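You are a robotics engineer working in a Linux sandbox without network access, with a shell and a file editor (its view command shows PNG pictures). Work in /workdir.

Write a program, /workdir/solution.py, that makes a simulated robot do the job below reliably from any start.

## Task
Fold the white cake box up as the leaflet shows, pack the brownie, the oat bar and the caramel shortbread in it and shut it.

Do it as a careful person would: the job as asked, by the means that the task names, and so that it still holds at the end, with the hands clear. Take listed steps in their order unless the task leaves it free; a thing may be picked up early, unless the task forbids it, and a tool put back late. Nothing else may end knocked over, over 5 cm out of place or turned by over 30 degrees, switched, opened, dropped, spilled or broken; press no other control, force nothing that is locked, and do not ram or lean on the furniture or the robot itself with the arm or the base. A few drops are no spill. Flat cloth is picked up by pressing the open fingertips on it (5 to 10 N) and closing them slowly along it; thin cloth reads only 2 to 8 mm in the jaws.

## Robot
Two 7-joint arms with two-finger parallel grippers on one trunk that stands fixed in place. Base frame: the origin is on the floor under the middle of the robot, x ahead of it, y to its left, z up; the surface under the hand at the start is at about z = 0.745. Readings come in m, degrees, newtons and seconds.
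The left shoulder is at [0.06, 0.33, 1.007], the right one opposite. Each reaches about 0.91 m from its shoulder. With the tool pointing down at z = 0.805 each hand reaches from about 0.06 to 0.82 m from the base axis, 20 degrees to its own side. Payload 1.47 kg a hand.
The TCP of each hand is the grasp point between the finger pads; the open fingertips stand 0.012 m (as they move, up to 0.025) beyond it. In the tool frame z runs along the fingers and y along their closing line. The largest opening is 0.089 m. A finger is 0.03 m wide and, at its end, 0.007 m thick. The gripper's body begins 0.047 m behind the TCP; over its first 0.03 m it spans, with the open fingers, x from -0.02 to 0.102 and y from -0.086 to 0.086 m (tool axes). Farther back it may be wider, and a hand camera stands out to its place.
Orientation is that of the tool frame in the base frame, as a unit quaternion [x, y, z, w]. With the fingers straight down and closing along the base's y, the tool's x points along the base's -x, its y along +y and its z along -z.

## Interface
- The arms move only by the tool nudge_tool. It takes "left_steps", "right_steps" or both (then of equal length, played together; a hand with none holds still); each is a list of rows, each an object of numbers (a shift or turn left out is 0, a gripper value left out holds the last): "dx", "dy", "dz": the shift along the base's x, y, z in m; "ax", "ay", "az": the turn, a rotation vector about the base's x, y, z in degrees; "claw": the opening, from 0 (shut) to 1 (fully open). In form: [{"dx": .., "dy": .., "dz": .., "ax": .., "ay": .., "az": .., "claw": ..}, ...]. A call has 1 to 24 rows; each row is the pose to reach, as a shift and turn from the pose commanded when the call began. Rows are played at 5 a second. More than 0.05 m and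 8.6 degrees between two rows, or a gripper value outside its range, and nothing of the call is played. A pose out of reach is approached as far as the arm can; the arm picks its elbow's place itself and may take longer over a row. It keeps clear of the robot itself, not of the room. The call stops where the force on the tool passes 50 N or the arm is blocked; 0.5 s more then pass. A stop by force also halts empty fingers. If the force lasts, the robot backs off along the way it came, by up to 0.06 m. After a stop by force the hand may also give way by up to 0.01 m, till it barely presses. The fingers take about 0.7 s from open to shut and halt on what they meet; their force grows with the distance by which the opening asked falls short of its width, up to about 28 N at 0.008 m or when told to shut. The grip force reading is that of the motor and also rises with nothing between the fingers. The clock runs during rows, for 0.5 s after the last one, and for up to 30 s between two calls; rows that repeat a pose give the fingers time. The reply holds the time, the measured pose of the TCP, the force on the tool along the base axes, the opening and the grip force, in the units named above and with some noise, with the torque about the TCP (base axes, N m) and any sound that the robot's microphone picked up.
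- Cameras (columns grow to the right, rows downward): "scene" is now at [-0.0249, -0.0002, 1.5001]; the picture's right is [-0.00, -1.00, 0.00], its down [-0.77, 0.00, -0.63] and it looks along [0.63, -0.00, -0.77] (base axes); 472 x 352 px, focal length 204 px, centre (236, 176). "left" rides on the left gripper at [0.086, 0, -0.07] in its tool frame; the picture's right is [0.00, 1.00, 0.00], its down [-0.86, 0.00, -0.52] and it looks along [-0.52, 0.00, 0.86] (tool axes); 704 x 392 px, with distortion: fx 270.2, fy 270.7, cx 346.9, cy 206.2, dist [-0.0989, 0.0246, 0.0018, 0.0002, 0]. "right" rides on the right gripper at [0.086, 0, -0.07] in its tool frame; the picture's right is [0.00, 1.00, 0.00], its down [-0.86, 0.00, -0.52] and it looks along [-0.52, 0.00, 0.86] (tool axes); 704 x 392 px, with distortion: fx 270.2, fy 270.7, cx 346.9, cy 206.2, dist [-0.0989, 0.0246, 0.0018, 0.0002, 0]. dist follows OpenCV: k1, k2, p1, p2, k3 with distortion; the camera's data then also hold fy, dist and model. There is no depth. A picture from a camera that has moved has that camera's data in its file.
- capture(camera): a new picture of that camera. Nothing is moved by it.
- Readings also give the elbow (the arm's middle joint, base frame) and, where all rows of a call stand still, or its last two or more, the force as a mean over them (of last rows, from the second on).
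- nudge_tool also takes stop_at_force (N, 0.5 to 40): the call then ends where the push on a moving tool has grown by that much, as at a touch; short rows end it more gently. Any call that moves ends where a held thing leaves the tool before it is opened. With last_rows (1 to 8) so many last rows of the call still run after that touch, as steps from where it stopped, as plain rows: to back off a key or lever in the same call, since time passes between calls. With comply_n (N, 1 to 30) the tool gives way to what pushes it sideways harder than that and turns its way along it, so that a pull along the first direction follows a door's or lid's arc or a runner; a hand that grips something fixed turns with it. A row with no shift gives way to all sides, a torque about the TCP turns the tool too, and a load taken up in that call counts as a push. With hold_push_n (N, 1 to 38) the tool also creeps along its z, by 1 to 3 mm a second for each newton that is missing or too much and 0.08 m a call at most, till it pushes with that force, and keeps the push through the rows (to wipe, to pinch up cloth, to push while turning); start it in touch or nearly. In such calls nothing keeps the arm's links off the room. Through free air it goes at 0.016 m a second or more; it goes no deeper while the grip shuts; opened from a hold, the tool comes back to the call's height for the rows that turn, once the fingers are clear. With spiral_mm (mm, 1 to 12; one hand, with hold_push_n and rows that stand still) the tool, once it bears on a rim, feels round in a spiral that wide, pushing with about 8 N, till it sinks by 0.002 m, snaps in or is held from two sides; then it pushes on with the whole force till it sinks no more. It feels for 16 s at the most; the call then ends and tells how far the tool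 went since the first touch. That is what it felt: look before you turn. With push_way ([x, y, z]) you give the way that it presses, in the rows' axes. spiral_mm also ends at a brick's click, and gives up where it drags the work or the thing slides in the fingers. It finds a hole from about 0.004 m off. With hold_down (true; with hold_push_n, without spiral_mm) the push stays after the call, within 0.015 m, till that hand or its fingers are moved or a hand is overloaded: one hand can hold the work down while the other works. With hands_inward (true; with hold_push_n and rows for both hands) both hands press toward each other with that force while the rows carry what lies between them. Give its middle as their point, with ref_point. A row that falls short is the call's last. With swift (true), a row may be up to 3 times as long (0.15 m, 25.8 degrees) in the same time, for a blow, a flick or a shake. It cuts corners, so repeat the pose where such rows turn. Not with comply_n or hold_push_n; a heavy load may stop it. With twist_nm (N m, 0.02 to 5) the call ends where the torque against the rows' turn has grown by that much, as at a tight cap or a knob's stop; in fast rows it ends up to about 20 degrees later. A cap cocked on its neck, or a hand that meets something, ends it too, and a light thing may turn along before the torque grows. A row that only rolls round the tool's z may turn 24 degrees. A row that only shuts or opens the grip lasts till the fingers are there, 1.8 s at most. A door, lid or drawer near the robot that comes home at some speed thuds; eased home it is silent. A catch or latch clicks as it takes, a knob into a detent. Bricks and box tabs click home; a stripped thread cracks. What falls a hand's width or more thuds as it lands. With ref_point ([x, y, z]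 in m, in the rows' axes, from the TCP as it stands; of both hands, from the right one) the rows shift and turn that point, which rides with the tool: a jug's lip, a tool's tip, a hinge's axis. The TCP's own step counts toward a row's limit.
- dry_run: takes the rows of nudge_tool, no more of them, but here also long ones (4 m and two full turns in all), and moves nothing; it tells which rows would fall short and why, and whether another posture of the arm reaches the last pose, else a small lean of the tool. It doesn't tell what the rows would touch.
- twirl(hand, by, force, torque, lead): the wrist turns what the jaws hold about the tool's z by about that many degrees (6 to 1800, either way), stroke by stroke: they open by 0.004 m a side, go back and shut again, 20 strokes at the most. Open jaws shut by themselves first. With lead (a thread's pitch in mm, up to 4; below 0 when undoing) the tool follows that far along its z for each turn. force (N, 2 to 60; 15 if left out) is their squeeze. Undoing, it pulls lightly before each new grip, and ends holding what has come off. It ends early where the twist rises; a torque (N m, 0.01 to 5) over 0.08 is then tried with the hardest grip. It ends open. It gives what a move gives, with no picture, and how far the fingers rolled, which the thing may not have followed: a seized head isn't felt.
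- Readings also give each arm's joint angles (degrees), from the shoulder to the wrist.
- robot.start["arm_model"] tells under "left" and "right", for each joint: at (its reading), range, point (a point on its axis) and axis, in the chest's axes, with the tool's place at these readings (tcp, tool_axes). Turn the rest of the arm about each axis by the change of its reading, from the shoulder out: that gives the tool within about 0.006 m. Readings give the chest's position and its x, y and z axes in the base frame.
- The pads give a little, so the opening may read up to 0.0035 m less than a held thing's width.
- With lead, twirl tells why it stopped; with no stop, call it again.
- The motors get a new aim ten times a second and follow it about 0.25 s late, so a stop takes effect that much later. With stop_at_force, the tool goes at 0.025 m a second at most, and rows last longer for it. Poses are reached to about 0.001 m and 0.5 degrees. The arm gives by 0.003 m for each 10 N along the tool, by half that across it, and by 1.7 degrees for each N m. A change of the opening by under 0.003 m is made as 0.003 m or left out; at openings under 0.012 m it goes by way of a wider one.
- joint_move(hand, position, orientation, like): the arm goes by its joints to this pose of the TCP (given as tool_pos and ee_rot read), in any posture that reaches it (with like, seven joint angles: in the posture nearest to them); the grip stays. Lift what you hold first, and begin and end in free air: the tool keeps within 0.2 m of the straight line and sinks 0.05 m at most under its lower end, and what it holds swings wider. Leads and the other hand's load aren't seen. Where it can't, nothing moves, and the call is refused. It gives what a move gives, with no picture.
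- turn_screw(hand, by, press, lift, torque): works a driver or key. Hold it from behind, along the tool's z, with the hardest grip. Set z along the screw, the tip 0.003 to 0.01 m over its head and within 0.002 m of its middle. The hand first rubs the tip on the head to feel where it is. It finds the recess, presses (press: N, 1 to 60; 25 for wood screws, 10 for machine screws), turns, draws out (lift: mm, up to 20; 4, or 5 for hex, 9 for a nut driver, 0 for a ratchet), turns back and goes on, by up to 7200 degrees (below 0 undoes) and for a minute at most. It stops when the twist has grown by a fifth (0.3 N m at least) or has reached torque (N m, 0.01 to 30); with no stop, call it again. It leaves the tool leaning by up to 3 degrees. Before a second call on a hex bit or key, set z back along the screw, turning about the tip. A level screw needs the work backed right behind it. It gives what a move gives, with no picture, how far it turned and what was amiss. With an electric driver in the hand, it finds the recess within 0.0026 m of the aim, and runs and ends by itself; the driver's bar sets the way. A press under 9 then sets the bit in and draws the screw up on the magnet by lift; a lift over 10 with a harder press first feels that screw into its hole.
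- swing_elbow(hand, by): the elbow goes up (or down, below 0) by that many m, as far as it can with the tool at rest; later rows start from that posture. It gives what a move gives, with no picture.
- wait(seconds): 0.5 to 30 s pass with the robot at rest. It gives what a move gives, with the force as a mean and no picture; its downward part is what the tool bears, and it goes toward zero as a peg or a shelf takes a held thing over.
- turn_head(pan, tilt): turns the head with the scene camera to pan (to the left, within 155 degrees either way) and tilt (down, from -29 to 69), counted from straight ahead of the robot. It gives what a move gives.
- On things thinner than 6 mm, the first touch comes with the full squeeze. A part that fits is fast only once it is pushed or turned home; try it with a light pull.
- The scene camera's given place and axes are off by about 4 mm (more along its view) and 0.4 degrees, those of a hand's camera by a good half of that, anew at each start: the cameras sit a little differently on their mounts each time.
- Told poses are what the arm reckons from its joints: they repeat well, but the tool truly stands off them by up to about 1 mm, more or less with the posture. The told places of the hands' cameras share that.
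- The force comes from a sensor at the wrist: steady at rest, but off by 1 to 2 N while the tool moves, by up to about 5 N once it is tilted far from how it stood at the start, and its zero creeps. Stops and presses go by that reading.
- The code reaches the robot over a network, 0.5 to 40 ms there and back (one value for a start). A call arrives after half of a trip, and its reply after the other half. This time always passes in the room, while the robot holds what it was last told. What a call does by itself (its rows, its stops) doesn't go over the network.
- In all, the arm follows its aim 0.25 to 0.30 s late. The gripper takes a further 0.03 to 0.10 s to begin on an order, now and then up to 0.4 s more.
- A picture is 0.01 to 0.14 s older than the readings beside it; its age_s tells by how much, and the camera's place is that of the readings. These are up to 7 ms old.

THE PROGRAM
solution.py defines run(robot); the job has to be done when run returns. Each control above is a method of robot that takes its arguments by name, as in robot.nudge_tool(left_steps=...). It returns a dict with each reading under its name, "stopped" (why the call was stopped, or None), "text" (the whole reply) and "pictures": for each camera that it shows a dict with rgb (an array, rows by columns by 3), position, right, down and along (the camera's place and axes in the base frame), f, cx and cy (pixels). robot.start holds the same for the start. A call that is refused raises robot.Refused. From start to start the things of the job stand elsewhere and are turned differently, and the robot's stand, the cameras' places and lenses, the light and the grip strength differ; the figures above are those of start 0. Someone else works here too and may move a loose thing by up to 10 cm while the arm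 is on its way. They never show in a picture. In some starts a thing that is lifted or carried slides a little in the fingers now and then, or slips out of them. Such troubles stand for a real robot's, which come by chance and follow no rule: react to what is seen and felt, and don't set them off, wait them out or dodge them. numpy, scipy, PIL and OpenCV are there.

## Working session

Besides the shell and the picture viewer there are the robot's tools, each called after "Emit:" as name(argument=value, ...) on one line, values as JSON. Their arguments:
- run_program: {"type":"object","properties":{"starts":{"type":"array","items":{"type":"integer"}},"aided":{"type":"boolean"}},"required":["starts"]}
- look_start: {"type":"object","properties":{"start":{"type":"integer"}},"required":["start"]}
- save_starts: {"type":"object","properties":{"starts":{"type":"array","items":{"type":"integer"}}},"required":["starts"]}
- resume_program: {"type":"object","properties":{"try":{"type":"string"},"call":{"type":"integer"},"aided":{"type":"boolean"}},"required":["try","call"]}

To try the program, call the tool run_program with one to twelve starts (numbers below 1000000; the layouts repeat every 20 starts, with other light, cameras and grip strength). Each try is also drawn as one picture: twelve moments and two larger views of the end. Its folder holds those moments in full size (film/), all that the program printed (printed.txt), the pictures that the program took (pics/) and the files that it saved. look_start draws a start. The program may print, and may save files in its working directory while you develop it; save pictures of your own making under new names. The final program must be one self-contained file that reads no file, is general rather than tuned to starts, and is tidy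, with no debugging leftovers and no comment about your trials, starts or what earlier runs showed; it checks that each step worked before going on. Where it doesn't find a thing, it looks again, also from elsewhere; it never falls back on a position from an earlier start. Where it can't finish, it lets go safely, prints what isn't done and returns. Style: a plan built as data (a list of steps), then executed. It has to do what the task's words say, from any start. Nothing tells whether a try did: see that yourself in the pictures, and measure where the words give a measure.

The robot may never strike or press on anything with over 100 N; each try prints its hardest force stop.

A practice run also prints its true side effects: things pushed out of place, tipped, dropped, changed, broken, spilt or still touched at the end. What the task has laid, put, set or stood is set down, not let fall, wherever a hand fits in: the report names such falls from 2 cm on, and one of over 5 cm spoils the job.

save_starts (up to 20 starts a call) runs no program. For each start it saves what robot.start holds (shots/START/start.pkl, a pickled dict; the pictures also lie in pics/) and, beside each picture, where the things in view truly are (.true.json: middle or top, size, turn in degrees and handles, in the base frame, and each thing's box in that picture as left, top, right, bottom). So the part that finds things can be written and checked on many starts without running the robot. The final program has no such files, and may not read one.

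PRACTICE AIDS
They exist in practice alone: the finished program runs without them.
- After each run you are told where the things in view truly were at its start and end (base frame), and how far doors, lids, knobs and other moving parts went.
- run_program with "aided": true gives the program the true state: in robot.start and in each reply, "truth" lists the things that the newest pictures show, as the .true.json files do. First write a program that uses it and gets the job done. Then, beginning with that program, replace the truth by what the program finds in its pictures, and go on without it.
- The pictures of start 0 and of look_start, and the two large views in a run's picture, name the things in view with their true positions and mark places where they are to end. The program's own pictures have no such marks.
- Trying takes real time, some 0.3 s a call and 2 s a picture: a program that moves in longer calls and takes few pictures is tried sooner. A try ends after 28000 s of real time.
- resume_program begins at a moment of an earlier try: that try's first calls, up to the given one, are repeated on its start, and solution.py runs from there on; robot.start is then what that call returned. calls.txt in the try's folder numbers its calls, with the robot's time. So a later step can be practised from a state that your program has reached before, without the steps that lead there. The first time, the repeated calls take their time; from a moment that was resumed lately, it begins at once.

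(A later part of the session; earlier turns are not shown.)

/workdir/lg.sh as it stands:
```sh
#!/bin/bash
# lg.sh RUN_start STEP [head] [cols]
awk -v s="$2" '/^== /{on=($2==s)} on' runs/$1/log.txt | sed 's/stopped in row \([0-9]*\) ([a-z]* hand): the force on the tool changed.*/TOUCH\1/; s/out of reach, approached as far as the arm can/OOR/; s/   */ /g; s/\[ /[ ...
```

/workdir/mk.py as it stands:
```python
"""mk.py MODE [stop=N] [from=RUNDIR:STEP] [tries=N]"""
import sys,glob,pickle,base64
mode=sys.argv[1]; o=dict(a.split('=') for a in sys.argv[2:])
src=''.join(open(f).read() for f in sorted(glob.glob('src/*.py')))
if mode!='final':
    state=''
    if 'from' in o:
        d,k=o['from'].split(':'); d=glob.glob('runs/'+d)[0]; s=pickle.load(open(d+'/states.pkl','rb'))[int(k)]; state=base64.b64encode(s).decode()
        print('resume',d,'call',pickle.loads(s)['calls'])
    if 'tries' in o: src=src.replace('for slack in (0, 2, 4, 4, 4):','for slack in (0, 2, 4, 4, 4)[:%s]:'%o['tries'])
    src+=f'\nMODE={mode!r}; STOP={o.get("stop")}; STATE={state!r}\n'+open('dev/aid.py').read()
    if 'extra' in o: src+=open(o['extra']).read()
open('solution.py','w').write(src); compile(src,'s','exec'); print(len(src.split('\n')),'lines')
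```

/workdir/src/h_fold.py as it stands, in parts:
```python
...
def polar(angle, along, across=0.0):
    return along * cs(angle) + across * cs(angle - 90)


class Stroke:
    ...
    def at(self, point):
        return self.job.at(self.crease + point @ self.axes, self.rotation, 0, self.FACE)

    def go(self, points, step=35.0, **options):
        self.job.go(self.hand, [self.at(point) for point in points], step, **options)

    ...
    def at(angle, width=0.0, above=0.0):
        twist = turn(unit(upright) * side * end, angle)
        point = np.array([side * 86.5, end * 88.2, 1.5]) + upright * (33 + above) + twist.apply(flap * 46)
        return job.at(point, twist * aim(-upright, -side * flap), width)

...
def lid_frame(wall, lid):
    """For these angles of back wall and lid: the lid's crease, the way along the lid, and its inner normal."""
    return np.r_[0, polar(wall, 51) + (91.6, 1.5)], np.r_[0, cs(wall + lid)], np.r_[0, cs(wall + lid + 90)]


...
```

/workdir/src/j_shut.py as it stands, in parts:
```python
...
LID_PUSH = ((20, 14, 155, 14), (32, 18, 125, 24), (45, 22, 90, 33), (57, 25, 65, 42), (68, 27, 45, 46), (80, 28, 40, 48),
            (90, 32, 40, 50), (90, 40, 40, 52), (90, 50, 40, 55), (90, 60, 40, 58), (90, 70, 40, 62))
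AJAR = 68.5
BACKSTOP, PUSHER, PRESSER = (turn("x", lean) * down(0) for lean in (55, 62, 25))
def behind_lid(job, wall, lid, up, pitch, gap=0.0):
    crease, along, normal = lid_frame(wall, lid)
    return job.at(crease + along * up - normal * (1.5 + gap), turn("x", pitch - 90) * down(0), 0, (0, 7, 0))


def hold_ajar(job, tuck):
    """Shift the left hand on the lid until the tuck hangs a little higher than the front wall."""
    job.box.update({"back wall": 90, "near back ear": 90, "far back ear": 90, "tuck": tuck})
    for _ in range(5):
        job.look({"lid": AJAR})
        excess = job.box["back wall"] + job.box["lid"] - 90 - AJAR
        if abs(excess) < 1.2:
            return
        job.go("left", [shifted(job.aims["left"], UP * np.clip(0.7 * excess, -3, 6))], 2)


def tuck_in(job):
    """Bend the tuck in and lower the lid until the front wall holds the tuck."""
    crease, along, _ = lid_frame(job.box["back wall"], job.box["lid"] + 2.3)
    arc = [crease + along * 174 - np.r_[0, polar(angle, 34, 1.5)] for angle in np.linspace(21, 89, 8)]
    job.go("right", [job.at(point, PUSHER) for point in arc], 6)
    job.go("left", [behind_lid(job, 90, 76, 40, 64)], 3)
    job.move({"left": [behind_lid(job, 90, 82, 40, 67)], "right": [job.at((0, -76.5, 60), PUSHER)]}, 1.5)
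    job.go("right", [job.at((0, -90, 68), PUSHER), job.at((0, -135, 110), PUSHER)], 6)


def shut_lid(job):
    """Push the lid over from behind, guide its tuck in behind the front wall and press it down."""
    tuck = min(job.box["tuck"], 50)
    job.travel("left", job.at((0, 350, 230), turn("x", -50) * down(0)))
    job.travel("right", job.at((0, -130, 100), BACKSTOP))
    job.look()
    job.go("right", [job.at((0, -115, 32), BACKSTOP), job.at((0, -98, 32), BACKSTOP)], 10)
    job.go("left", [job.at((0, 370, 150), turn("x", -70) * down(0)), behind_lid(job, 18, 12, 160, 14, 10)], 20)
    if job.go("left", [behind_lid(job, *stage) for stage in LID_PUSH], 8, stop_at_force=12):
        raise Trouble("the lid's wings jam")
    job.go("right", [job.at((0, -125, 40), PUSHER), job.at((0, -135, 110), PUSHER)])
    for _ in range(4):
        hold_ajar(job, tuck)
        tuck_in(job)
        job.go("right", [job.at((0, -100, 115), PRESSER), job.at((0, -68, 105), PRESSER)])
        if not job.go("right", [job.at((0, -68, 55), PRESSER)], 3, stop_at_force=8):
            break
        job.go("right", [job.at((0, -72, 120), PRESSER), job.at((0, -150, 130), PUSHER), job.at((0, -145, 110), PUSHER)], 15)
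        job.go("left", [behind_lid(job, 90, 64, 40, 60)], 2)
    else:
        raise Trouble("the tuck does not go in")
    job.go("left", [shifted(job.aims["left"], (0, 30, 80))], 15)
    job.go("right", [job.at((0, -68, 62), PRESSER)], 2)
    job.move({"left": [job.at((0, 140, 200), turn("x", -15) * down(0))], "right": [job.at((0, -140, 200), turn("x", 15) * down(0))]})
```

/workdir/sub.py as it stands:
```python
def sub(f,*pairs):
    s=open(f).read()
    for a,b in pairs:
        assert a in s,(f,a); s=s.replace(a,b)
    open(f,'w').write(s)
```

```bash
cd /workdir; python3 - <<'E'
from sub import sub
sub('src/j_shut.py',
("(90, 60, 40, 58), (90, 70, 40, 62))\nAJAR = 68.5","(90, 60, 40, 58), (90, 66, 40, 60))\nAJAR = 66.0"),
("""    crease, along, _ = lid_frame(job.box["back wall"], job.box["lid"] + 2.3)
    arc = [crease + along * 174 - np.r_[0, polar(angle, 34, 1.5)] for angle in np.linspace(21, 89, 8)]
    job.go("right", [job.at(point, PUSHER) for point in arc], 6)
""","""    crease, along, _ = lid_frame(job.box["back wall"], job.box["lid"] + 2.3)
    arc = [crease + along * 174 - np.r_[0, polar(angle, 34, 1.5)] for angle in range(-15, 90, 8)]
    job.go("right", [job.at(point, PUSHER) for point in [(0, -135, 130)] + arc], 8)
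"""),
("""behind_lid(job, 90, 64, 40, 60)""","""behind_lid(job, 90, 62, 40, 59)"""))
E
python3 mk.py vision from=078_start203:19
```

```text
resume runs/078_start203 call 438
1654 lines
```

Emit:
resume_program(try="078_start203", call=438, aided=true)

```text
start 203: the program ran to its end; ended at 759 s after 33 calls; force stops 0; side effects: none; picture: runs/081_start203/film.png
truly, at the start (base frame, m): white cake box middle [0.443, 0.097, 0.746], turned 36.0 degrees; brownie middle [0.623, -0.229, 0.765], turned 77.0 degrees; white cake box inside top [0.442, 0.099, 0.748], turned 36.0 degrees; oat bar middle [0.537, -0.203, 0.764], turned 70.0 degrees; caramel shortbread middle [0.451, -0.177, 0.764], turned 75.0 degrees; serving slate middle [0.537, -0.203, 0.749], turned 73.0 degrees; white cake box left front ear middle [0.423, -0.064, 0.746], turned to -0.0 degrees (shut 90.0, open 0.0); white cake box inner wall middle [0.547, -0.043, 0.746], turned to -0.0 degrees (shut 90.0, open 0.0); white cake box back wall middle [0.374, 0.191, 0.746], turned to -0.0 degrees (shut 90.0, open 0.0); white cake box wall top middle [0.53, -0.02, 0.746], turned to -0.0 degrees (shut 90.0, open 0.0); white cake box right back ear middle [0.464, 0.258, 0.746], turned to 0.0 degrees (shut 90.0, open 0.0); white cake box right side middle [0.533, 0.164, 0.746], turned to -0.0 degrees (shut 90.0, open 0.0); white cake box front wall middle [0.513, 0.003, 0.746], turned to -0.0 degrees (shut 90.0, open 0.0); white cake box left back ear middle [0.284, 0.125, 0.746], turned to 0.0 degrees (shut 90.0, open 0.0); white cake box lid middle [0.307, 0.282, 0.746], turned to -0.0 degrees (shut 90.0, open 0.0); white cake box left side middle [0.353, 0.03, 0.746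], turned to 0.0 degrees (shut 90.0, open 0.0)
truly, at the end (base frame, m): white cake box middle [0.481, 0.141, 0.746], turned -1.0 degrees; white cake box wall top middle [0.48, 0.053, 0.798], turned to 78.6 degrees (shut 90.0, open 0.0); white cake box lid flap middle [0.48, 0.06, 0.776], turned to 90.0 degrees (shut 90.0, open 0.0); white cake box back wall middle [0.483, 0.233, 0.772], turned to 90.0 degrees (shut 90.0, open 0.0); white cake box front wall middle [0.48, 0.05, 0.772], turned to 89.6 degrees (shut 90.0, open 0.0); white cake box inner wall middle [0.48, 0.057, 0.774], turned to 100.4 degrees (shut 90.0, open 0.0); white cake box right front ear middle [0.537, 0.052, 0.772], turned to 89.6 degrees (shut 90.0, open 0.0); white cake box right back ear middle [0.541, 0.229, 0.772], turned to 89.6 degrees (shut 90.0, open 0.0); white cake box lid middle [0.481, 0.146, 0.797], turned to 90.2 degrees (shut 90.0, open 0.0); white cake box left lid wing middle [0.399, 0.145, 0.777], turned to 90.3 degrees (shut 90.0, open 0.0); white cake box right lid wing middle [0.563, 0.142, 0.777], turned to 90.6 degrees (shut 90.0, open 0.0); white cake box left side middle [0.394, 0.143, 0.772], turned to 89.2 degrees (shut 90.0, open 0.0); white cake box right side middle [0.568, 0.14, 0.772], turned to 89.2 degrees (shut 90.0, open 0.0); serving slate middle [0.537, -0.203, 0.749], turned 73.0 degrees; cake box leaflet middle [0.808, 0.145, 0.878], turned -93.0 degrees
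truly, parts that move: white cake box left front ear turns from 90 (shut) to 0 (open) degrees: -0 at the start, -0 to -0 on the way, -0 at the end; white cake box inner wall turns from 90 (shut) to 0 (open) degrees: -0 at the start, -0 to 100.4 on the way, 100.4 at the end; white cake box back wall turns from 90 (shut) to 0 (open) degrees: -0 at the start, -0 to 90.5 on the way, 90 at the end; white cake box wall top turns from 90 (shut) to 0 (open) degrees: -0 at the start, -0 to 78.7 on the way, 78.6 at the end; white cake box right back ear turns from 90 (shut) to 0 (open) degrees: 0 at the start, 0 to 90.1 on the way, 89.6 at the end; white cake box right side turns from 90 (shut) to 0 (open) degrees: -0 at the start, -0 to 89.2 on the way, 89.2 at the end; white cake box front wall turns from 90 (shut) to 0 (open) degrees: -0 at the start, -0 to 89.6 on the way, 89.6 at the end; white cake box left back ear turns from 90 (shut) to 0 (open) degrees: 0 at the start, 0 to 90 on the way, 90 at the end
END None
```

```bash
cd /workdir; ./lg.sh 081_start203 19 60 200 | tail -22
```

```text
 look [480.5 145.3 -0.7] err [-0.1 -2.4 0.2] 0.88 0.5s
 444 712s R [0.2 -98.2 32.3] F[0.3 -0.3 -0.1] j52/-52 |[0 3 1] t0
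 445 716s L [0.6 286.1 80.1] F[1.4 -0.4 0.5] j-86/-33 |[0 3 1] t0
 446 723s L [0.8 129.6 99.6] F[1.2 0.6 0.2] j-87/-21 BW=64 fBE=87 nBE=87 lid=19 |[0 3 1] t0
 447 727s L [1.4 62.3 68.1] F[0.7 0.8 4.1] j-71/-8 BW=90 fBE=90 nBE=90 lid=62 |[1 -2 1] t0
 448 728s R [0.3 -135.4 110.2] F[-0.1 -0.1 -0.2] j47/-50 |[1 -2 1] t0
 look [479.4 143.1 0.1] err [-1.6 0.4 1.3] 0.92 lid=62.1+0.2 1.9s
 452 731s L [3.2 63.4 65.4] F[1.5 -0.3 4.9] j-70/-8 lid=68 |[2 0 1] t0
 look [479.3 143. -0.2] err [-1.9 0.2 1.1] 0.93 lid=68.0-0.1 1.7s
 456 734s L [2.9 64.1 65.9] F[0.8 -0.1 3.4] j-71/-8 lid=67 |[2 0 1] t0
 look [479.5 143. -0.1] err [-1.6 0. 1.1] 0.93 lid=66.9-0.2 1.7s
 460 740s R [0.8 -75.7 80.2] F[1.3 -3. 0.3] j51/-52 BW=89 lid=68 T=104 |[1 0 1] t0
 461 741s L [3. 63.3 65. ] F[-2. 7.2 13.3] j-68/-5 BW=90 T=109 |[1 0 1] t0
 462 744s L [3.3 61.6 61.6] F[-1.2 5.3 13.1] j-64/-2 R [-0.1 -77.3 62.1] F[-1.5 -4.2 3.3] j50/-54 lid=74 T=111 |[1 -1 1] t0
 463 748s R [0.3 -135.9 110.3] F[0.3 0. -0.1] j46/-50 lid=79 T=96 |[1 -1 1] t0
 464 750s R [1.1 -68.6 105.5] F[0.1 -0.7 0.2] j68/3 |[1 -1 1] t0
 465 754s R [0.3 -68.5 55.2] F[0.3 -0.2 1.3] j65/-4 lid=90 T=91 |[1 -2 1] t0
 466 756s L [1.4 87.8 135.7] F[1. 0. 0.1] j-98/-4 |[1 -2 1] t0
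 467 757s R [0.3 -68.5 62.7] F[0.4 -0.2 -0.1] j65/-3 |[1 -2 1] t0
 468 759s L [1.1 139.7 199.3] F[0.3 0. -0.1] j-114/7 R [0.1 -140.4 199.9] F[0.3 0.2 -0.3] j74/21 |[1 -2 1] t0
 look [480.5 141.2 -0.9] err [-0.9 -0.3 0. ] 0.90 BW=90.0-2.7 lid=90.2+1.8 0.4s
!!!! END None
```

```bash
cd /workdir; python3 - <<'E'
from sub import sub
sub('src/j_shut.py',
("(90, 66, 40, 60))","(90, 68, 40, 61))"),
("abs(excess) < 1.2","abs(excess) < 1.5"),
("0.7 * excess","0.55 * excess"))
E
python3 mk.py vision; python3 mock.py 480 150 | tail -3
```

```text
1654 lines
    set caramel shortbread [510. 188. 748.  90.]
pack the caramel shortbread              t=1350 low=  73 stretch= 622 gap= 198
shut the lid                             t=1432 low=  29 stretch= 602 gap=  25
```

Emit:
run_program(starts=[300,301,302,303,304,305,306,307,308,309,310,311], aided=true)

```text
start 300: the program ran to its end; ended at 756 s after 460 calls; force stops 0; side effects: none; picture: runs/082_start300/film.png
truly, at the start (base frame, m): white cake box middle [0.584, 0.096, 0.746], turned 20.0 degrees; brownie middle [0.57, -0.277, 0.765], turned -58.0 degrees; white cake box inside top [0.583, 0.098, 0.748], turned 20.0 degrees; oat bar middle [0.65, -0.235, 0.764], turned -65.0 degrees; caramel shortbread middle [0.73, -0.193, 0.764], turned -60.0 degrees; white cake box left side middle [0.478, 0.058, 0.746], turned to 0.0 degrees (shut 90.0, open 0.0); white cake box left back ear middle [0.439, 0.168, 0.746], turned to 0.0 degrees (shut 90.0, open 0.0); serving slate middle [0.65, -0.235, 0.749], turned -62.0 degrees; white cake box left front ear middle [0.518, -0.053, 0.746], turned to -0.0 degrees (shut 90.0, open 0.0); white cake box back wall middle [0.544, 0.206, 0.746],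 turned to -0.0 degrees (shut 90.0, open 0.0); white cake box left lid wing middle [0.409, 0.28, 0.746], turned to 0.0 degrees (shut 90.0, open 0.0); white cake box front wall middle [0.624, -0.014, 0.746], turned to -0.0 degrees (shut 90.0, open 0.0); white cake box inner wall middle [0.643, -0.068, 0.746], turned to 0.0 degrees (shut 90.0, open 0.0); white cake box wall top middle [0.633, -0.041, 0.746], turned to -0.0 degrees (shut 90.0, open 0.0); white cake box lid middle [0.506, 0.312, 0.746], turned to 0.0 degrees (shut 90.0, open 0.0)
truly, at the end (base frame, m): white cake box middle [0.497, 0.146, 0.746], turned 2.0 degrees; white cake box wall top middle [0.499, 0.057, 0.798], turned to 77.6 degrees (shut 90.0, open 0.0); white cake box front wall middle [0.5, 0.054, 0.772], turned to 89.6 degrees (shut 90.0, open 0.0); white cake box inner wall middle [0.499, 0.061, 0.774], turned to 101.4 degrees (shut 90.0, open 0.0); white cake box back wall middle [0.494, 0.238, 0.772], turned to 87.6 degrees (shut 90.0, open 0.0); white cake box lid flap middle [0.499, 0.066, 0.773], turned to 86.3 degrees (shut 90.0, open 0.0); white cake box right front ear middle [0.557, 0.059, 0.772], turned to 89.6 degrees (shut 90.0, open 0.0); white cake box right back ear middle [0.552, 0.236, 0.772], turned to 89.8 degrees (shut 90.0, open 0.0); white cake box lid middle [0.497, 0.153, 0.796], turned to 93.5 degrees (shut 90.0, open 0.0); white cake box left lid wing middle [0.415, 0.147, 0.776], turned to 90.5 degrees (shut 90.0, open 0.0); white cake box right lid wing middle [0.578, 0.152, 0.776], turned to 90.7 degrees (shut 90.0, open 0.0); white cake box left side middle [0.41, 0.143, 0.772], turned to 89.5 degrees (shut 90.0, open 0.0); white cake box right side middle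 [0.584, 0.148, 0.772], turned to 89.5 degrees (shut 90.0, open 0.0); serving slate middle [0.65, -0.235, 0.749], turned -62.0 degrees; cake box leaflet middle [0.878, 0.213, 0.878], turned -77.0 degrees
truly, parts that move: white cake box left side turns from 90 (shut) to 0 (open) degrees: 0 at the start, -0.3 to 161.5 on the way, 89.5 at the end; white cake box left back ear turns from 90 (shut) to 0 (open) degrees: 0 at the start, -78.9 to 156.1 on the way, 89.8 at the end; white cake box left front ear turns from 90 (shut) to 0 (open) degrees: -0 at the start, -78.8 to 156 on the way, 89.6 at the end; white cake box back wall turns from 90 (shut) to 0 (open) degrees: -0 at the start, -0.4 to 90.5 on the way, 87.6 at the end; white cake box left lid wing turns from 90 (shut) to 0 (open) degrees: 0 at the start, -0.4 to 172 on the way, 90.5 at the end; white cake box front wall turns from 90 (shut) to 0 (open) degrees: -0 at the start, -0.1 to 90.6 on the way, 89.6 at the end; white cake box inner wall turns from 90 (shut) to 0 (open) degrees: 0 at the start, 0 to 125.4 on the way, 101.4 at the end; white cake box wall top turns from 90 (shut) to 0 (open) degrees: -0 at the start, -0 to 79.7 on the way, 77.6 at the end
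END None

start 301: the program ran to its end; ended at 757 s after 463 calls; force stops 0; side effects: none; picture: runs/082_start301/film.png
truly, at the start (base frame, m): white cake box middle [0.571, 0.164, 0.746], turned -14.0 degrees; brownie middle [0.643, -0.114, 0.765], turned 159.0 degrees; white cake box inside top [0.572, 0.166, 0.748], turned -14.0 degrees; oat bar middle [0.605, -0.196, 0.764], turned 152.0 degrees; caramel shortbread middle [0.567, -0.278, 0.764], turned 157.0 degrees; white cake box back wall middle [0.601, 0.278, 0.746], turned to -0.0 degrees (shut 90.0, open 0.0); white cake box left back ear middle [0.492, 0.305, 0.746], turned to 0.0 degrees (shut 90.0, open 0.0); white cake box left side middle [0.463, 0.192, 0.746], turned to 0.0 degrees (shut 90.0, open 0.0); white cake box lid middle [0.628, 0.386, 0.746], turned to 0.0 degrees (shut 90.0, open 0.0); white cake box right back ear middle [0.709, 0.25, 0.746], turned to 0.0 degrees (shut 90.0, open 0.0); white cake box left lid wing middle [0.531, 0.415, 0.746], turned to 0.0 degrees (shut 90.0, open 0.0); white cake box right side middle [0.68, 0.136, 0.746], turned to 0.0 degrees (shut 90.0, open 0.0); white cake box right lid wing middle [0.728, 0.364, 0.746], turned to 0.0 degrees (shut 90.0, open 0.0); white cake box front wall middle [0.542, 0.051, 0.746], turned to -0.0 degrees (shut 90.0, open 0.0); white cake box left front ear middle [0.434, 0.078, 0.746], turned to -0.0 degrees (shut 90.0, open 0.0); white cake box lid flap middle [0.655, 0.49, 0.746], turned to 0.0 degrees (shut 90.0, open 0.0)
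truly, at the end (base frame, m): white cake box middle [0.488, 0.136, 0.746], turned 0.0 degrees; white cake box wall top middle [0.488, 0.048, 0.798], turned to 78.0 degrees (shut 90.0, open 0.0); white cake box lid flap middle [0.488, 0.055, 0.777], turned to 90.3 degrees (shut 90.0, open 0.0); white cake box back wall middle [0.488, 0.228, 0.772], turned to 90.0 degrees (shut 90.0, open 0.0); white cake box front wall middle [0.488, 0.044, 0.772], turned to 89.6 degrees (shut 90.0, open 0.0); white cake box inner wall middle [0.488, 0.051, 0.774], turned to 101.0 degrees (shut 90.0, open 0.0); white cake box right back ear middle [0.546, 0.225, 0.772], turned to 89.6 degrees (shut 90.0, open 0.0); white cake box right front ear middle [0.546, 0.048, 0.772], turned to 89.6 degrees (shut 90.0, open 0.0); white cake box lid middle [0.488, 0.141, 0.798], turned to 89.9 degrees (shut 90.0, open 0.0); white cake box left lid wing middle [0.406, 0.137, 0.778], turned to 90.2 degrees (shut 90.0, open 0.0); white cake box right lid wing middle [0.57, 0.138, 0.778], turned to 90.4 degrees (shut 90.0, open 0.0); white cake box left side middle [0.401, 0.136, 0.772], turned to 89.2 degrees (shut 90.0, open 0.0); white cake box right side middle [0.575, 0.137, 0.772], turned to 89.2 degrees (shut 90.0, open 0.0); serving slate middle [0.605, -0.196, 0.749], turned 155.0 degrees; cake box leaflet middle [0.882, 0.111, 0.878], turned -88.0 degrees
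truly, parts that move: white cake box back wall turns from 90 (shut) to 0 (open) degrees: -0 at the start, -1.1 to 90.5 on the way, 90 at the end; white cake box left back ear turns from 90 (shut) to 0 (open) degrees: 0 at the start, -77.4 to 156.8 on the way, 89.6 at the end; white cake box left side turns from 90 (shut) to 0 (open) degrees: 0 at the start, -0.5 to 160.9 on the way, 89.2 at the end; white cake box lid turns from 90 (shut) to 0 (open) degrees: 0 at the start, -0.4 to 89.9 on the way, 89.9 at the end; white cake box right back ear turns from 90 (shut) to 0 (open) degrees: 0 at the start, -77 to 90.1 on the way, 89.6 at the end; white cake box left lid wing turns from 90 (shut) to 0 (open) degrees: 0 at the start, -0.2 to 172 on the way, 90.2 at the end; white cake box right side turns from 90 (shut) to 0 (open) degrees: 0 at the start, 0 to 160.8 on the way, 89.2 at the end; white cake box right lid wing turns from 90 (shut) to 0 (open) degrees: 0 at the start, 0 to 172 on the way, 90.4 at the end
END None

start 302: the program ran to its end; ended at 756 s after 455 calls; force stops 0; side effects: none; picture: runs/082_start302/film.png
truly, at the start (base frame, m): white cake box middle [0.518, 0.152, 0.746], turned -1.0 degrees; brownie middle [0.614, -0.191, 0.765], turned 131.0 degrees; white cake box inside top [0.518, 0.153, 0.748], turned -1.0 degrees; oat bar middle [0.542, -0.245, 0.764], turned 124.0 degrees; caramel shortbread middle [0.469, -0.298, 0.764], turned 129.0 degrees; serving slate middle [0.542, -0.245, 0.749], turned 127.0 degrees; white cake box left side middle [0.406, 0.154, 0.746], turned to 0.0 degrees (shut 90.0, open 0.0); white cake box inner wall middle [0.514, -0.023, 0.746], turned to 0.0 degrees (shut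 90.0, open 0.0); white cake box left front ear middle [0.403, 0.036, 0.746], turned to -0.0 degrees (shut 90.0, open 0.0); white cake box front wall middle [0.515, 0.034, 0.746], turned to -0.0 degrees (shut 90.0, open 0.0); white cake box left back ear middle [0.408, 0.271, 0.746], turned to 0.0 degrees (shut 90.0, open 0.0); white cake box wall top middle [0.515, 0.005, 0.746], turned to -0.0 degrees (shut 90.0, open 0.0); white cake box back wall middle [0.52, 0.269, 0.746], turned to -0.0 degrees (shut 90.0, open 0.0); white cake box right side middle [0.63, 0.149, 0.746], turned to 0.0 degrees (shut 90.0, open 0.0); white cake box right front ear middle [0.627, 0.032, 0.746], turned to -0.0 degrees (shut 90.0, open 0.0); white cake box right back ear middle [0.632, 0.266, 0.746], turned to 0.0 degrees (shut 90.0, open 0.0)
truly, at the end (base frame, m): white cake box middle [0.482, 0.144, 0.746], turned -2.0 degrees; white cake box wall top middle [0.478, 0.056, 0.798], turned to 79.0 degrees (shut 90.0, open 0.0); white cake box lid flap middle [0.479, 0.063, 0.777], turned to 90.0 degrees (shut 90.0, open 0.0); white cake box front wall middle [0.478, 0.053, 0.772], turned to 89.6 degrees (shut 90.0, open 0.0); white cake box back wall middle [0.485, 0.236, 0.772], turned to 89.7 degrees (shut 90.0, open 0.0); white cake box inner wall middle [0.479, 0.06, 0.774], turned to 100.1 degrees (shut 90.0, open 0.0); white cake box right front ear middle [0.536, 0.054, 0.772], turned to 89.6 degrees (shut 90.0, open 0.0); white cake box right back ear middle [0.543, 0.231, 0.772], turned to 89.6 degrees (shut 90.0, open 0.0); white cake box lid middle [0.482, 0.15, 0.798], turned to 90.1 degrees (shut 90.0, open 0.0); white cake box right lid wing middle [0.563, 0.143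, 0.778], turned to 92.1 degrees (shut 90.0, open 0.0); white cake box left lid wing middle [0.4, 0.149, 0.778], turned to 90.1 degrees (shut 90.0, open 0.0); white cake box right side middle [0.569, 0.141, 0.772], turned to 89.2 degrees (shut 90.0, open 0.0); white cake box left side middle [0.395, 0.148, 0.772], turned to 89.2 degrees (shut 90.0, open 0.0); serving slate middle [0.542, -0.245, 0.749], turned 127.0 degrees; cake box leaflet middle [0.856, 0.161, 0.878], turned -94.0 degrees
truly, parts that move: white cake box left side turns from 90 (shut) to 0 (open) degrees: 0 at the start, 0 to 161.2 on the way, 89.2 at the end; white cake box inner wall turns from 90 (shut) to 0 (open) degrees: 0 at the start, 0 to 125.7 on the way, 100.1 at the end; white cake box left front ear turns from 90 (shut) to 0 (open) degrees: -0 at the start, -78.4 to 155.6 on the way, 89.6 at the end; white cake box front wall turns from 90 (shut) to 0 (open) degrees: -0 at the start, -0 to 90.6 on the way, 89.6 at the end; white cake box left back ear turns from 90 (shut) to 0 (open) degrees: 0 at the start, -78.4 to 155.9 on the way, 90 at the end; white cake box wall top turns from 90 (shut) to 0 (open) degrees: -0 at the start, -0 to 81 on the way, 79 at the end; white cake box back wall turns from 90 (shut) to 0 (open) degrees: -0 at the start, -0.5 to 90.5 on the way, 89.7 at the end; white cake box right side turns from 90 (shut) to 0 (open) degrees: 0 at the start, 0 to 160.9 on the way, 89.2 at the end
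END None

start 303: the program ran to its end; ended at 766 s after 464 calls; force stops 0; side effects: none; picture: runs/082_start303/film.png
truly, at the start (base frame, m): white cake box middle [0.443, 0.097, 0.746], turned 36.0 degrees; brownie middle [0.623, -0.229, 0.765], turned 77.0 degrees; white cake box inside top [0.442, 0.099, 0.748], turned 36.0 degrees; oat bar middle [0.537, -0.203, 0.764], turned 70.0 degrees; caramel shortbread middle [0.451, -0.177, 0.764], turned 75.0 degrees; white cake box right side middle [0.533, 0.164, 0.746], turned to -0.0 degrees (shut 90.0, open 0.0); white cake box back wall middle [0.374, 0.191, 0.746], turned to -0.0 degrees (shut 90.0, open 0.0); white cake box left side middle [0.353, 0.03, 0.746], turned to 0.0 degrees (shut 90.0, open 0.0); white cake box front wall middle [0.513, 0.003, 0.746], turned to -0.0 degrees (shut 90.0, open 0.0); white cake box right back ear middle [0.464, 0.258, 0.746], turned to 0.0 degrees (shut 90.0, open 0.0); white cake box left back ear middle [0.284, 0.125, 0.746], turned to 0.0 degrees (shut 90.0, open 0.0); white cake box wall top middle [0.53, -0.02, 0.746], turned to -0.0 degrees (shut 90.0, open 0.0); white cake box right front ear middle [0.603, 0.069, 0.746], turned to -0.0 degrees (shut 90.0, open 0.0); white cake box left front ear middle [0.423, -0.064, 0.746], turned to -0.0 degrees (shut 90.0, open 0.0); white cake box inner wall middle [0.547, -0.043, 0.746], turned to -0.0 degrees (shut 90.0, open 0.0); white cake box lid middle [0.307, 0.282, 0.746], turned to -0.0 degrees (shut 90.0, open 0.0)
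truly, at the end (base frame, m): white cake box middle [0.481, 0.143, 0.746], turned 0.0 degrees; white cake box wall top middle [0.482, 0.054, 0.798], turned to 78.6 degrees (shut 90.0, open 0.0); white cake box lid flap middle [0.482, 0.062, 0.776], turned to 90.0 degrees (shut 90.0, open 0.0); white cake box front wall middle [0.482, 0.051, 0.772], turned to 89.6 degrees (shut 90.0, open 0.0); white cake box back wall middle [0.481, 0.235, 0.772], turned to 90.0 degrees (shut 90.0, open 0.0); white cake box inner wall middle [0.482, 0.058, 0.774], turned to 100.4 degrees (shut 90.0, open 0.0); white cake box right front ear middle [0.539, 0.055, 0.772], turned to 89.6 degrees (shut 90.0, open 0.0); white cake box right back ear middle [0.54, 0.231, 0.772], turned to 89.6 degrees (shut 90.0, open 0.0); white cake box lid middle [0.481, 0.148, 0.797], turned to 90.2 degrees (shut 90.0, open 0.0); white cake box left lid wing middle [0.4, 0.144, 0.777], turned to 90.7 degrees (shut 90.0, open 0.0); white cake box right lid wing middle [0.563, 0.145, 0.777], turned to 90.6 degrees (shut 90.0, open 0.0); white cake box right side middle [0.568, 0.143, 0.772], turned to 89.2 degrees (shut 90.0, open 0.0); white cake box left side middle [0.395, 0.143, 0.772], turned to 89.2 degrees (shut 90.0, open 0.0); serving slate middle [0.537, -0.203, 0.749], turned 73.0 degrees; cake box leaflet middle [0.808, 0.145, 0.878], turned -93.0 degrees
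truly, parts that move: white cake box right side turns from 90 (shut) to 0 (open) degrees: -0 at the start, -0 to 160.3 on the way, 89.2 at the end; white cake box back wall turns from 90 (shut) to 0 (open) degrees: -0 at the start, -0.8 to 90.5 on the way, 90 at the end; white cake box left side turns from 90 (shut) to 0 (open) degrees: 0 at the start, 0 to 161.1 on the way, 89.2 at the end; white cake box front wall turns from 90 (shut) to 0 (open) degrees: -0 at the start, -0.1 to 90.5 on the way, 89.6 at the end; white cake box right back ear turns from 90 (shut) to 0 (open) degrees: 0 at the start, -75.4 to 90.1 on the way, 89.6 at the end; white cake box left back ear turns from 90 (shut) to 0 (open) degrees: 0 at the start, -78.1 to 156.3 on the way, 89.6 at the end; white cake box wall top turns from 90 (shut) to 0 (open) degrees: -0 at the start, -0 to 80.7 on the way, 78.6 at the end; white cake box right front ear turns from 90 (shut) to 0 (open) degrees: -0 at the start, -75.4 to 90.5 on the way, 89.6 at the end
END None

start 304: the program ran to its end; ended at 743 s after 464 calls; force stops 0; side effects: none; picture: runs/082_start304/film.png
truly, at the start (base frame, m): white cake box middle [0.561, 0.169, 0.746], turned 14.0 degrees; brownie middle [0.553, -0.327, 0.765], turned -3.0 degrees; white cake box inside top [0.56, 0.171, 0.748], turned 14.0 degrees; oat bar middle [0.565, -0.238, 0.764], turned -10.0 degrees; caramel shortbread middle [0.577, -0.149, 0.764], turned -5.0 degrees; white cake box left side middle [0.452, 0.142, 0.746], turned to 0.0 degrees (shut 90.0, open 0.0); white cake box left back ear middle [0.424, 0.256, 0.746], turned to 0.0 degrees (shut 90.0, open 0.0); serving slate middle [0.565, -0.238, 0.749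], turned -7.0 degrees; white cake box back wall middle [0.532, 0.283, 0.746], turned to -0.0 degrees (shut 90.0, open 0.0); white cake box left front ear middle [0.481, 0.028, 0.746], turned to -0.0 degrees (shut 90.0, open 0.0); white cake box front wall middle [0.589, 0.056, 0.746], turned to -0.0 degrees (shut 90.0, open 0.0); white cake box left lid wing middle [0.406, 0.37, 0.746], turned to 0.0 degrees (shut 90.0, open 0.0); white cake box wall top middle [0.596, 0.028, 0.746], turned to -0.0 degrees (shut 90.0, open 0.0); white cake box lid middle [0.505, 0.392, 0.746], turned to 0.0 degrees (shut 90.0, open 0.0); white cake box right side middle [0.67, 0.197, 0.746], turned to 0.0 degrees (shut 90.0, open 0.0); white cake box inner wall middle [0.603, 0.0, 0.746], turned to 0.0 degrees (shut 90.0, open 0.0)
truly, at the end (base frame, m): white cake box middle [0.484, 0.149, 0.746], turned 0.0 degrees; white cake box wall top middle [0.484, 0.06, 0.798], turned to 78.5 degrees (shut 90.0, open 0.0); white cake box front wall middle [0.484, 0.057, 0.772], turned to 89.6 degrees (shut 90.0, open 0.0); white cake box lid flap middle [0.484, 0.067, 0.775], turned to 89.7 degrees (shut 90.0, open 0.0); white cake box inner wall middle [0.484, 0.064, 0.774], turned to 100.6 degrees (shut 90.0, open 0.0); white cake box back wall middle [0.485, 0.24, 0.772], turned to 90.0 degrees (shut 90.0, open 0.0); white cake box right front ear middle [0.542, 0.06, 0.772], turned to 89.6 degrees (shut 90.0, open 0.0); white cake box right back ear middle [0.543, 0.237, 0.772], turned to 89.6 degrees (shut 90.0, open 0.0); white cake box lid middle [0.484, 0.153, 0.797], turned to 90.5 degrees (shut 90.0, open 0.0); white cake box right lid wing middle [0.566, 0.15, 0.777], turned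 to 91.8 degrees (shut 90.0, open 0.0); white cake box left lid wing middle [0.403, 0.151, 0.777], turned to 90.8 degrees (shut 90.0, open 0.0); white cake box left side middle [0.398, 0.149, 0.772], turned to 89.2 degrees (shut 90.0, open 0.0); white cake box right side middle [0.571, 0.148, 0.772], turned to 89.2 degrees (shut 90.0, open 0.0); serving slate middle [0.565, -0.238, 0.749], turned -7.0 degrees; cake box leaflet middle [0.872, 0.146, 0.878], turned -80.0 degrees
truly, parts that move: white cake box left side turns from 90 (shut) to 0 (open) degrees: 0 at the start, -0.8 to 161.4 on the way, 89.2 at the end; white cake box left back ear turns from 90 (shut) to 0 (open) degrees: 0 at the start, -78.8 to 156.8 on the way, 89.6 at the end; white cake box back wall turns from 90 (shut) to 0 (open) degrees: -0 at the start, -0.5 to 90.5 on the way, 90 at the end; white cake box left front ear turns from 90 (shut) to 0 (open) degrees: -0 at the start, -78.8 to 157 on the way, 89.6 at the end; white cake box front wall turns from 90 (shut) to 0 (open) degrees: -0 at the start, -0.1 to 90.6 on the way, 89.6 at the end; white cake box left lid wing turns from 90 (shut) to 0 (open) degrees: 0 at the start, -0.5 to 172 on the way, 90.8 at the end; white cake box wall top turns from 90 (shut) to 0 (open) degrees: -0 at the start, -0 to 80.7 on the way, 78.5 at the end; white cake box lid turns from 90 (shut) to 0 (open) degrees: 0 at the start, -0.4 to 90.5 on the way, 90.5 at the end
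END None

start 305: the program ran to its end; ended at 785 s after 494 calls; force stops 0; side effects: none; picture: runs/082_start305/film.png
truly, at the start (base frame, m): white cake box middle [0.513, 0.194, 0.746], turned -4.0 degrees; brownie middle [0.553, -0.257, 0.765], turned 11.0 degrees; white cake box inside top [0.513, 0.196, 0.748], turned -4.0 degrees; oat bar middle [0.543, -0.167, 0.764], turned 4.0 degrees; caramel shortbread middle [0.532, -0.078, 0.764], turned 9.0 degrees; white cake box left side middle [0.401, 0.202, 0.746], turned to 0.0 degrees (shut 90.0, open 0.0); white cake box left front ear middle [0.393, 0.084, 0.746], turned to -0.0 degrees (shut 90.0, open 0.0); white cake box front wall middle [0.505, 0.077, 0.746], turned to -0.0 degrees (shut 90.0, open 0.0); white cake box wall top middle [0.503, 0.048, 0.746], turned to -0.0 degrees (shut 90.0, open 0.0); white cake box inner wall middle [0.501, 0.02, 0.746], turned to 0.0 degrees (shut 90.0, open 0.0); white cake box left back ear middle [0.41, 0.318, 0.746], turned to 0.0 degrees (shut 90.0, open 0.0); white cake box back wall middle [0.521, 0.311, 0.746], turned to -0.0 degrees (shut 90.0, open 0.0); white cake box right side middle [0.625, 0.186, 0.746], turned to 0.0 degrees (shut 90.0, open 0.0); serving slate middle [0.543, -0.167, 0.749], turned 7.0 degrees; white cake box right front ear middle [0.617, 0.069, 0.746], turned to -0.0 degrees (shut 90.0, open 0.0); white cake box right back ear middle [0.633, 0.303, 0.746], turned to 0.0 degrees (shut 90.0, open 0.0)
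truly, at the end (base frame, m): white cake box middle [0.491, 0.156, 0.746], turned 0.0 degrees; white cake box wall top middle [0.491, 0.068, 0.798], turned to 80.0 degrees (shut 90.0, open 0.0); white cake box lid flap middle [0.491, 0.075, 0.776], turned to 90.4 degrees (shut 90.0, open 0.0); white cake box front wall middle [0.491, 0.065, 0.772], turned to 89.5 degrees (shut 90.0, open 0.0); white cake box inner wall middle [0.491, 0.072, 0.774], turned to 99.1 degrees (shut 90.0, open 0.0); white cake box back wall middle [0.49, 0.248, 0.772], turned to 90.3 degrees (shut 90.0, open 0.0); white cake box right front ear middle [0.549, 0.068, 0.772], turned to 89.6 degrees (shut 90.0, open 0.0); white cake box right back ear middle [0.549, 0.245, 0.772], turned to 89.8 degrees (shut 90.0, open 0.0); white cake box lid middle [0.491, 0.161, 0.797], turned to 89.9 degrees (shut 90.0, open 0.0); white cake box right lid wing middle [0.573, 0.158, 0.777], turned to 90.6 degrees (shut 90.0, open 0.0); white cake box left lid wing middle [0.409, 0.157, 0.777], turned to 90.1 degrees (shut 90.0, open 0.0); white cake box right side middle [0.578, 0.157, 0.772], turned to 89.2 degrees (shut 90.0, open 0.0); white cake box left side middle [0.404, 0.156, 0.772], turned to 89.2 degrees (shut 90.0, open 0.0); serving slate middle [0.543, -0.167, 0.749], turned 7.0 degrees
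truly, parts that move: white cake box left side turns from 90 (shut) to 0 (open) degrees: 0 at the start, -0.5 to 161 on the way, 89.2 at the end; white cake box left front ear turns from 90 (shut) to 0 (open) degrees: -0 at the start, -77.8 to 155.2 on the way, 89.6 at the end; white cake box front wall turns from 90 (shut) to 0 (open) degrees: -0 at the start, -0 to 90.6 on the way, 89.5 at the end; white cake box wall top turns from 90 (shut) to 0 (open) degrees: -0 at the start, -0 to 82.1 on the way, 80 at the end; white cake box inner wall turns from 90 (shut) to 0 (open) degrees: 0 at the start, 0 to 125.9 on the way, 99.1 at the end; white cake box left back ear turns from 90 (shut) to 0 (open) degrees: 0 at the start, -77.7 to 156.2 on the way, 90 at the end; white cake box back wall turns from 90 (shut) to 0 (open) degrees: -0 at the start, -0.8 to 90.5 on the way, 90.3 at the end; white cake box right side turns from 90 (shut) to 0 (open) degrees: 0 at the start, 0 to 160.8 on the way, 89.2 at the end
END None

start 306: the program ran to its end; ended at 819 s after 517 calls; force stops 0; side effects: none; picture: runs/082_start306/film.png
truly, at the start (base frame, m): white cake box middle [0.463, 0.082, 0.746], turned 8.0 degrees; brownie middle [0.655, -0.242, 0.765], turned -70.0 degrees; white cake box inside top [0.463, 0.084, 0.748], turned 8.0 degrees; oat bar middle [0.742, -0.217, 0.764], turned -77.0 degrees; caramel shortbread middle [0.828, -0.193, 0.764], turned -72.0 degrees; white cake box back wall middle [0.447, 0.198, 0.746], turned to -0.0 degrees (shut 90.0, open 0.0); white cake box left side middle [0.352, 0.066, 0.746], turned to 0.0 degrees (shut 90.0, open 0.0); white cake box right side middle [0.574, 0.097, 0.746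], turned to 0.0 degrees (shut 90.0, open 0.0); white cake box front wall middle [0.479, -0.034, 0.746], turned to -0.0 degrees (shut 90.0, open 0.0); white cake box left back ear middle [0.336, 0.182, 0.746], turned to 0.0 degrees (shut 90.0, open 0.0); white cake box right back ear middle [0.558, 0.213, 0.746], turned to 0.0 degrees (shut 90.0, open 0.0); white cake box wall top middle [0.483, -0.063, 0.746], turned to -0.0 degrees (shut 90.0, open 0.0); white cake box left front ear middle [0.368, -0.05, 0.746], turned to -0.0 degrees (shut 90.0, open 0.0); white cake box right front ear middle [0.59, -0.019, 0.746], turned to -0.0 degrees (shut 90.0, open 0.0); white cake box inner wall middle [0.487, -0.091, 0.746], turned to 0.0 degrees (shut 90.0, open 0.0); white cake box lid middle [0.431, 0.309, 0.746], turned to 0.0 degrees (shut 90.0, open 0.0)
truly, at the end (base frame, m): white cake box middle [0.468, 0.153, 0.746], turned 2.0 degrees; white cake box wall top middle [0.47, 0.064, 0.798], turned to 77.5 degrees (shut 90.0, open 0.0); white cake box front wall middle [0.47, 0.061, 0.772], turned to 89.6 degrees (shut 90.0, open 0.0); white cake box inner wall middle [0.47, 0.068, 0.774], turned to 101.5 degrees (shut 90.0, open 0.0); white cake box lid flap middle [0.47, 0.071, 0.775], turned to 89.7 degrees (shut 90.0, open 0.0); white cake box back wall middle [0.465, 0.244, 0.772], turned to 90.0 degrees (shut 90.0, open 0.0); white cake box right front ear middle [0.527, 0.066, 0.772], turned to 89.6 degrees (shut 90.0, open 0.0); white cake box right back ear middle [0.524, 0.243, 0.772], turned to 89.6 degrees (shut 90.0, open 0.0); white cake box lid middle [0.468, 0.158, 0.797], turned to 90.5 degrees (shut 90.0, open 0.0); white cake box left lid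 wing middle [0.386, 0.152, 0.777], turned to 90.2 degrees (shut 90.0, open 0.0); white cake box right lid wing middle [0.549, 0.157, 0.777], turned to 90.6 degrees (shut 90.0, open 0.0); white cake box right side middle [0.554, 0.155, 0.772], turned to 89.2 degrees (shut 90.0, open 0.0); white cake box left side middle [0.381, 0.15, 0.772], turned to 89.2 degrees (shut 90.0, open 0.0); cake box leaflet middle [0.763, 0.206, 0.878], turned -88.0 degrees; serving slate middle [0.742, -0.217, 0.749], turned -74.0 degrees
truly, parts that move: white cake box back wall turns from 90 (shut) to 0 (open) degrees: -0 at the start, -0.5 to 90.5 on the way, 90 at the end; white cake box left side turns from 90 (shut) to 0 (open) degrees: 0 at the start, 0 to 161.3 on the way, 89.2 at the end; white cake box right side turns from 90 (shut) to 0 (open) degrees: 0 at the start, 0 to 160.8 on the way, 89.2 at the end; white cake box front wall turns from 90 (shut) to 0 (open) degrees: -0 at the start, -0.1 to 90.6 on the way, 89.6 at the end; white cake box left back ear turns from 90 (shut) to 0 (open) degrees: 0 at the start, -78.7 to 155.6 on the way, 89.6 at the end; white cake box right back ear turns from 90 (shut) to 0 (open) degrees: 0 at the start, -77.1 to 90.1 on the way, 89.6 at the end; white cake box wall top turns from 90 (shut) to 0 (open) degrees: -0 at the start, -0 to 79.7 on the way, 77.5 at the end; white cake box left front ear turns from 90 (shut) to 0 (open) degrees: -0 at the start, -78.7 to 156.6 on the way, 89.6 at the end
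END None

start 307: the program ran to its end; ended at 769 s after 487 calls; force stops 0; side effects: none; picture: runs/082_start307/film.png
truly, at the start (base frame, m): white cake box middle [0.448, 0.197, 0.746], turned -15.0 degrees; brownie middle [0.566, -0.061, 0.765], turned -164.0 degrees; white cake box inside top [0.448, 0.198, 0.748], turned -15.0 degrees; oat bar middle [0.585, -0.149, 0.764], turned -171.0 degrees; caramel shortbread middle [0.604, -0.237, 0.764], turned -166.0 degrees; white cake box front wall middle [0.417, 0.084, 0.746], turned to -0.0 degrees (shut 90.0, open 0.0); white cake box wall top middle [0.409, 0.056, 0.746], turned to -0.0 degrees (shut 90.0, open 0.0); white cake box right side middle [0.556, 0.167, 0.746], turned to 0.0 degrees (shut 90.0, open 0.0); white cake box inner wall middle [0.402, 0.028, 0.746], turned to 0.0 degrees (shut 90.0, open 0.0); white cake box right front ear middle [0.525, 0.054, 0.746], turned to -0.0 degrees (shut 90.0, open 0.0); white cake box left side middle [0.34, 0.226, 0.746], turned to 0.0 degrees (shut 90.0, open 0.0); white cake box left front ear middle [0.309, 0.113, 0.746], turned to -0.0 degrees (shut 90.0, open 0.0); white cake box back wall middle [0.479, 0.31, 0.746], turned to -0.0 degrees (shut 90.0, open 0.0); white cake box right back ear middle [0.587, 0.279, 0.746], turned to 0.0 degrees (shut 90.0, open 0.0); white cake box left back ear middle [0.371, 0.339, 0.746], turned to 0.0 degrees (shut 90.0, open 0.0); serving slate middle [0.585, -0.149, 0.749], turned -168.0 degrees
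truly, at the end (base frame, m): white cake box middle [0.468, 0.157, 0.746], turned 2.0 degrees; white cake box wall top middle [0.472, 0.069, 0.798], turned to 79.0 degrees (shut 90.0, open 0.0); white cake box lid flap middle [0.471, 0.076, 0.776], turned to 90.0 degrees (shut 90.0, open 0.0); white cake box front wall middle [0.472, 0.065, 0.772], turned to 89.6 degrees (shut 90.0, open 0.0); white cake box back wall middle [0.465, 0.249, 0.772], turned to 90.0 degrees (shut 90.0, open 0.0); white cake box inner wall middle [0.472, 0.072, 0.774], turned to 100.1 degrees (shut 90.0, open 0.0); white cake box right front ear middle [0.529, 0.071, 0.772], turned to 89.6 degrees (shut 90.0, open 0.0); white cake box right back ear middle [0.523, 0.248, 0.772], turned to 89.6 degrees (shut 90.0, open 0.0); white cake box lid middle [0.468, 0.162, 0.797], turned to 90.2 degrees (shut 90.0, open 0.0); white cake box left lid wing middle [0.387, 0.156, 0.777], turned to 90.6 degrees (shut 90.0, open 0.0); white cake box right lid wing middle [0.55, 0.162, 0.777], turned to 90.7 degrees (shut 90.0, open 0.0); white cake box left side middle [0.382, 0.154, 0.772], turned to 89.2 degrees (shut 90.0, open 0.0); white cake box right side middle [0.555, 0.16, 0.772], turned to 89.2 degrees (shut 90.0, open 0.0); serving slate middle [0.585, -0.149, 0.749], turned -168.0 degrees; cake box leaflet middle [0.77, 0.255, 0.878], turned -100.0 degrees
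truly, parts that move: white cake box front wall turns from 90 (shut) to 0 (open) degrees: -0 at the start, -0 to 90.6 on the way, 89.6 at the end; white cake box wall top turns from 90 (shut) to 0 (open) degrees: -0 at the start, -0 to 81.1 on the way, 79 at the end; white cake box right side turns from 90 (shut) to 0 (open) degrees: 0 at the start, 0 to 160.7 on the way, 89.2 at the end; white cake box inner wall turns from 90 (shut) to 0 (open) degrees: 0 at the start, 0 to 126 on the way, 100.1 at the end; white cake box right front ear turns from 90 (shut) to 0 (open) degrees: -0 at the start, -76.8 to 90.7 on the way, 89.6 at the end; white cake box left side turns from 90 (shut) to 0 (open) degrees: 0 at the start, 0 to 161.4 on the way, 89.2 at the end; white cake box left front ear turns from 90 (shut) to 0 (open) degrees: -0 at the start, -78.8 to 156.7 on the way, 89.6 at the end; white cake box back wall turns from 90 (shut) to 0 (open) degrees: -0 at the start, -0.8 to 90.5 on the way, 90 at the end
END None

start 308: the program ran to its end; ended at 769 s after 488 calls; force stops 0; side effects: none; picture: runs/082_start308/film.png
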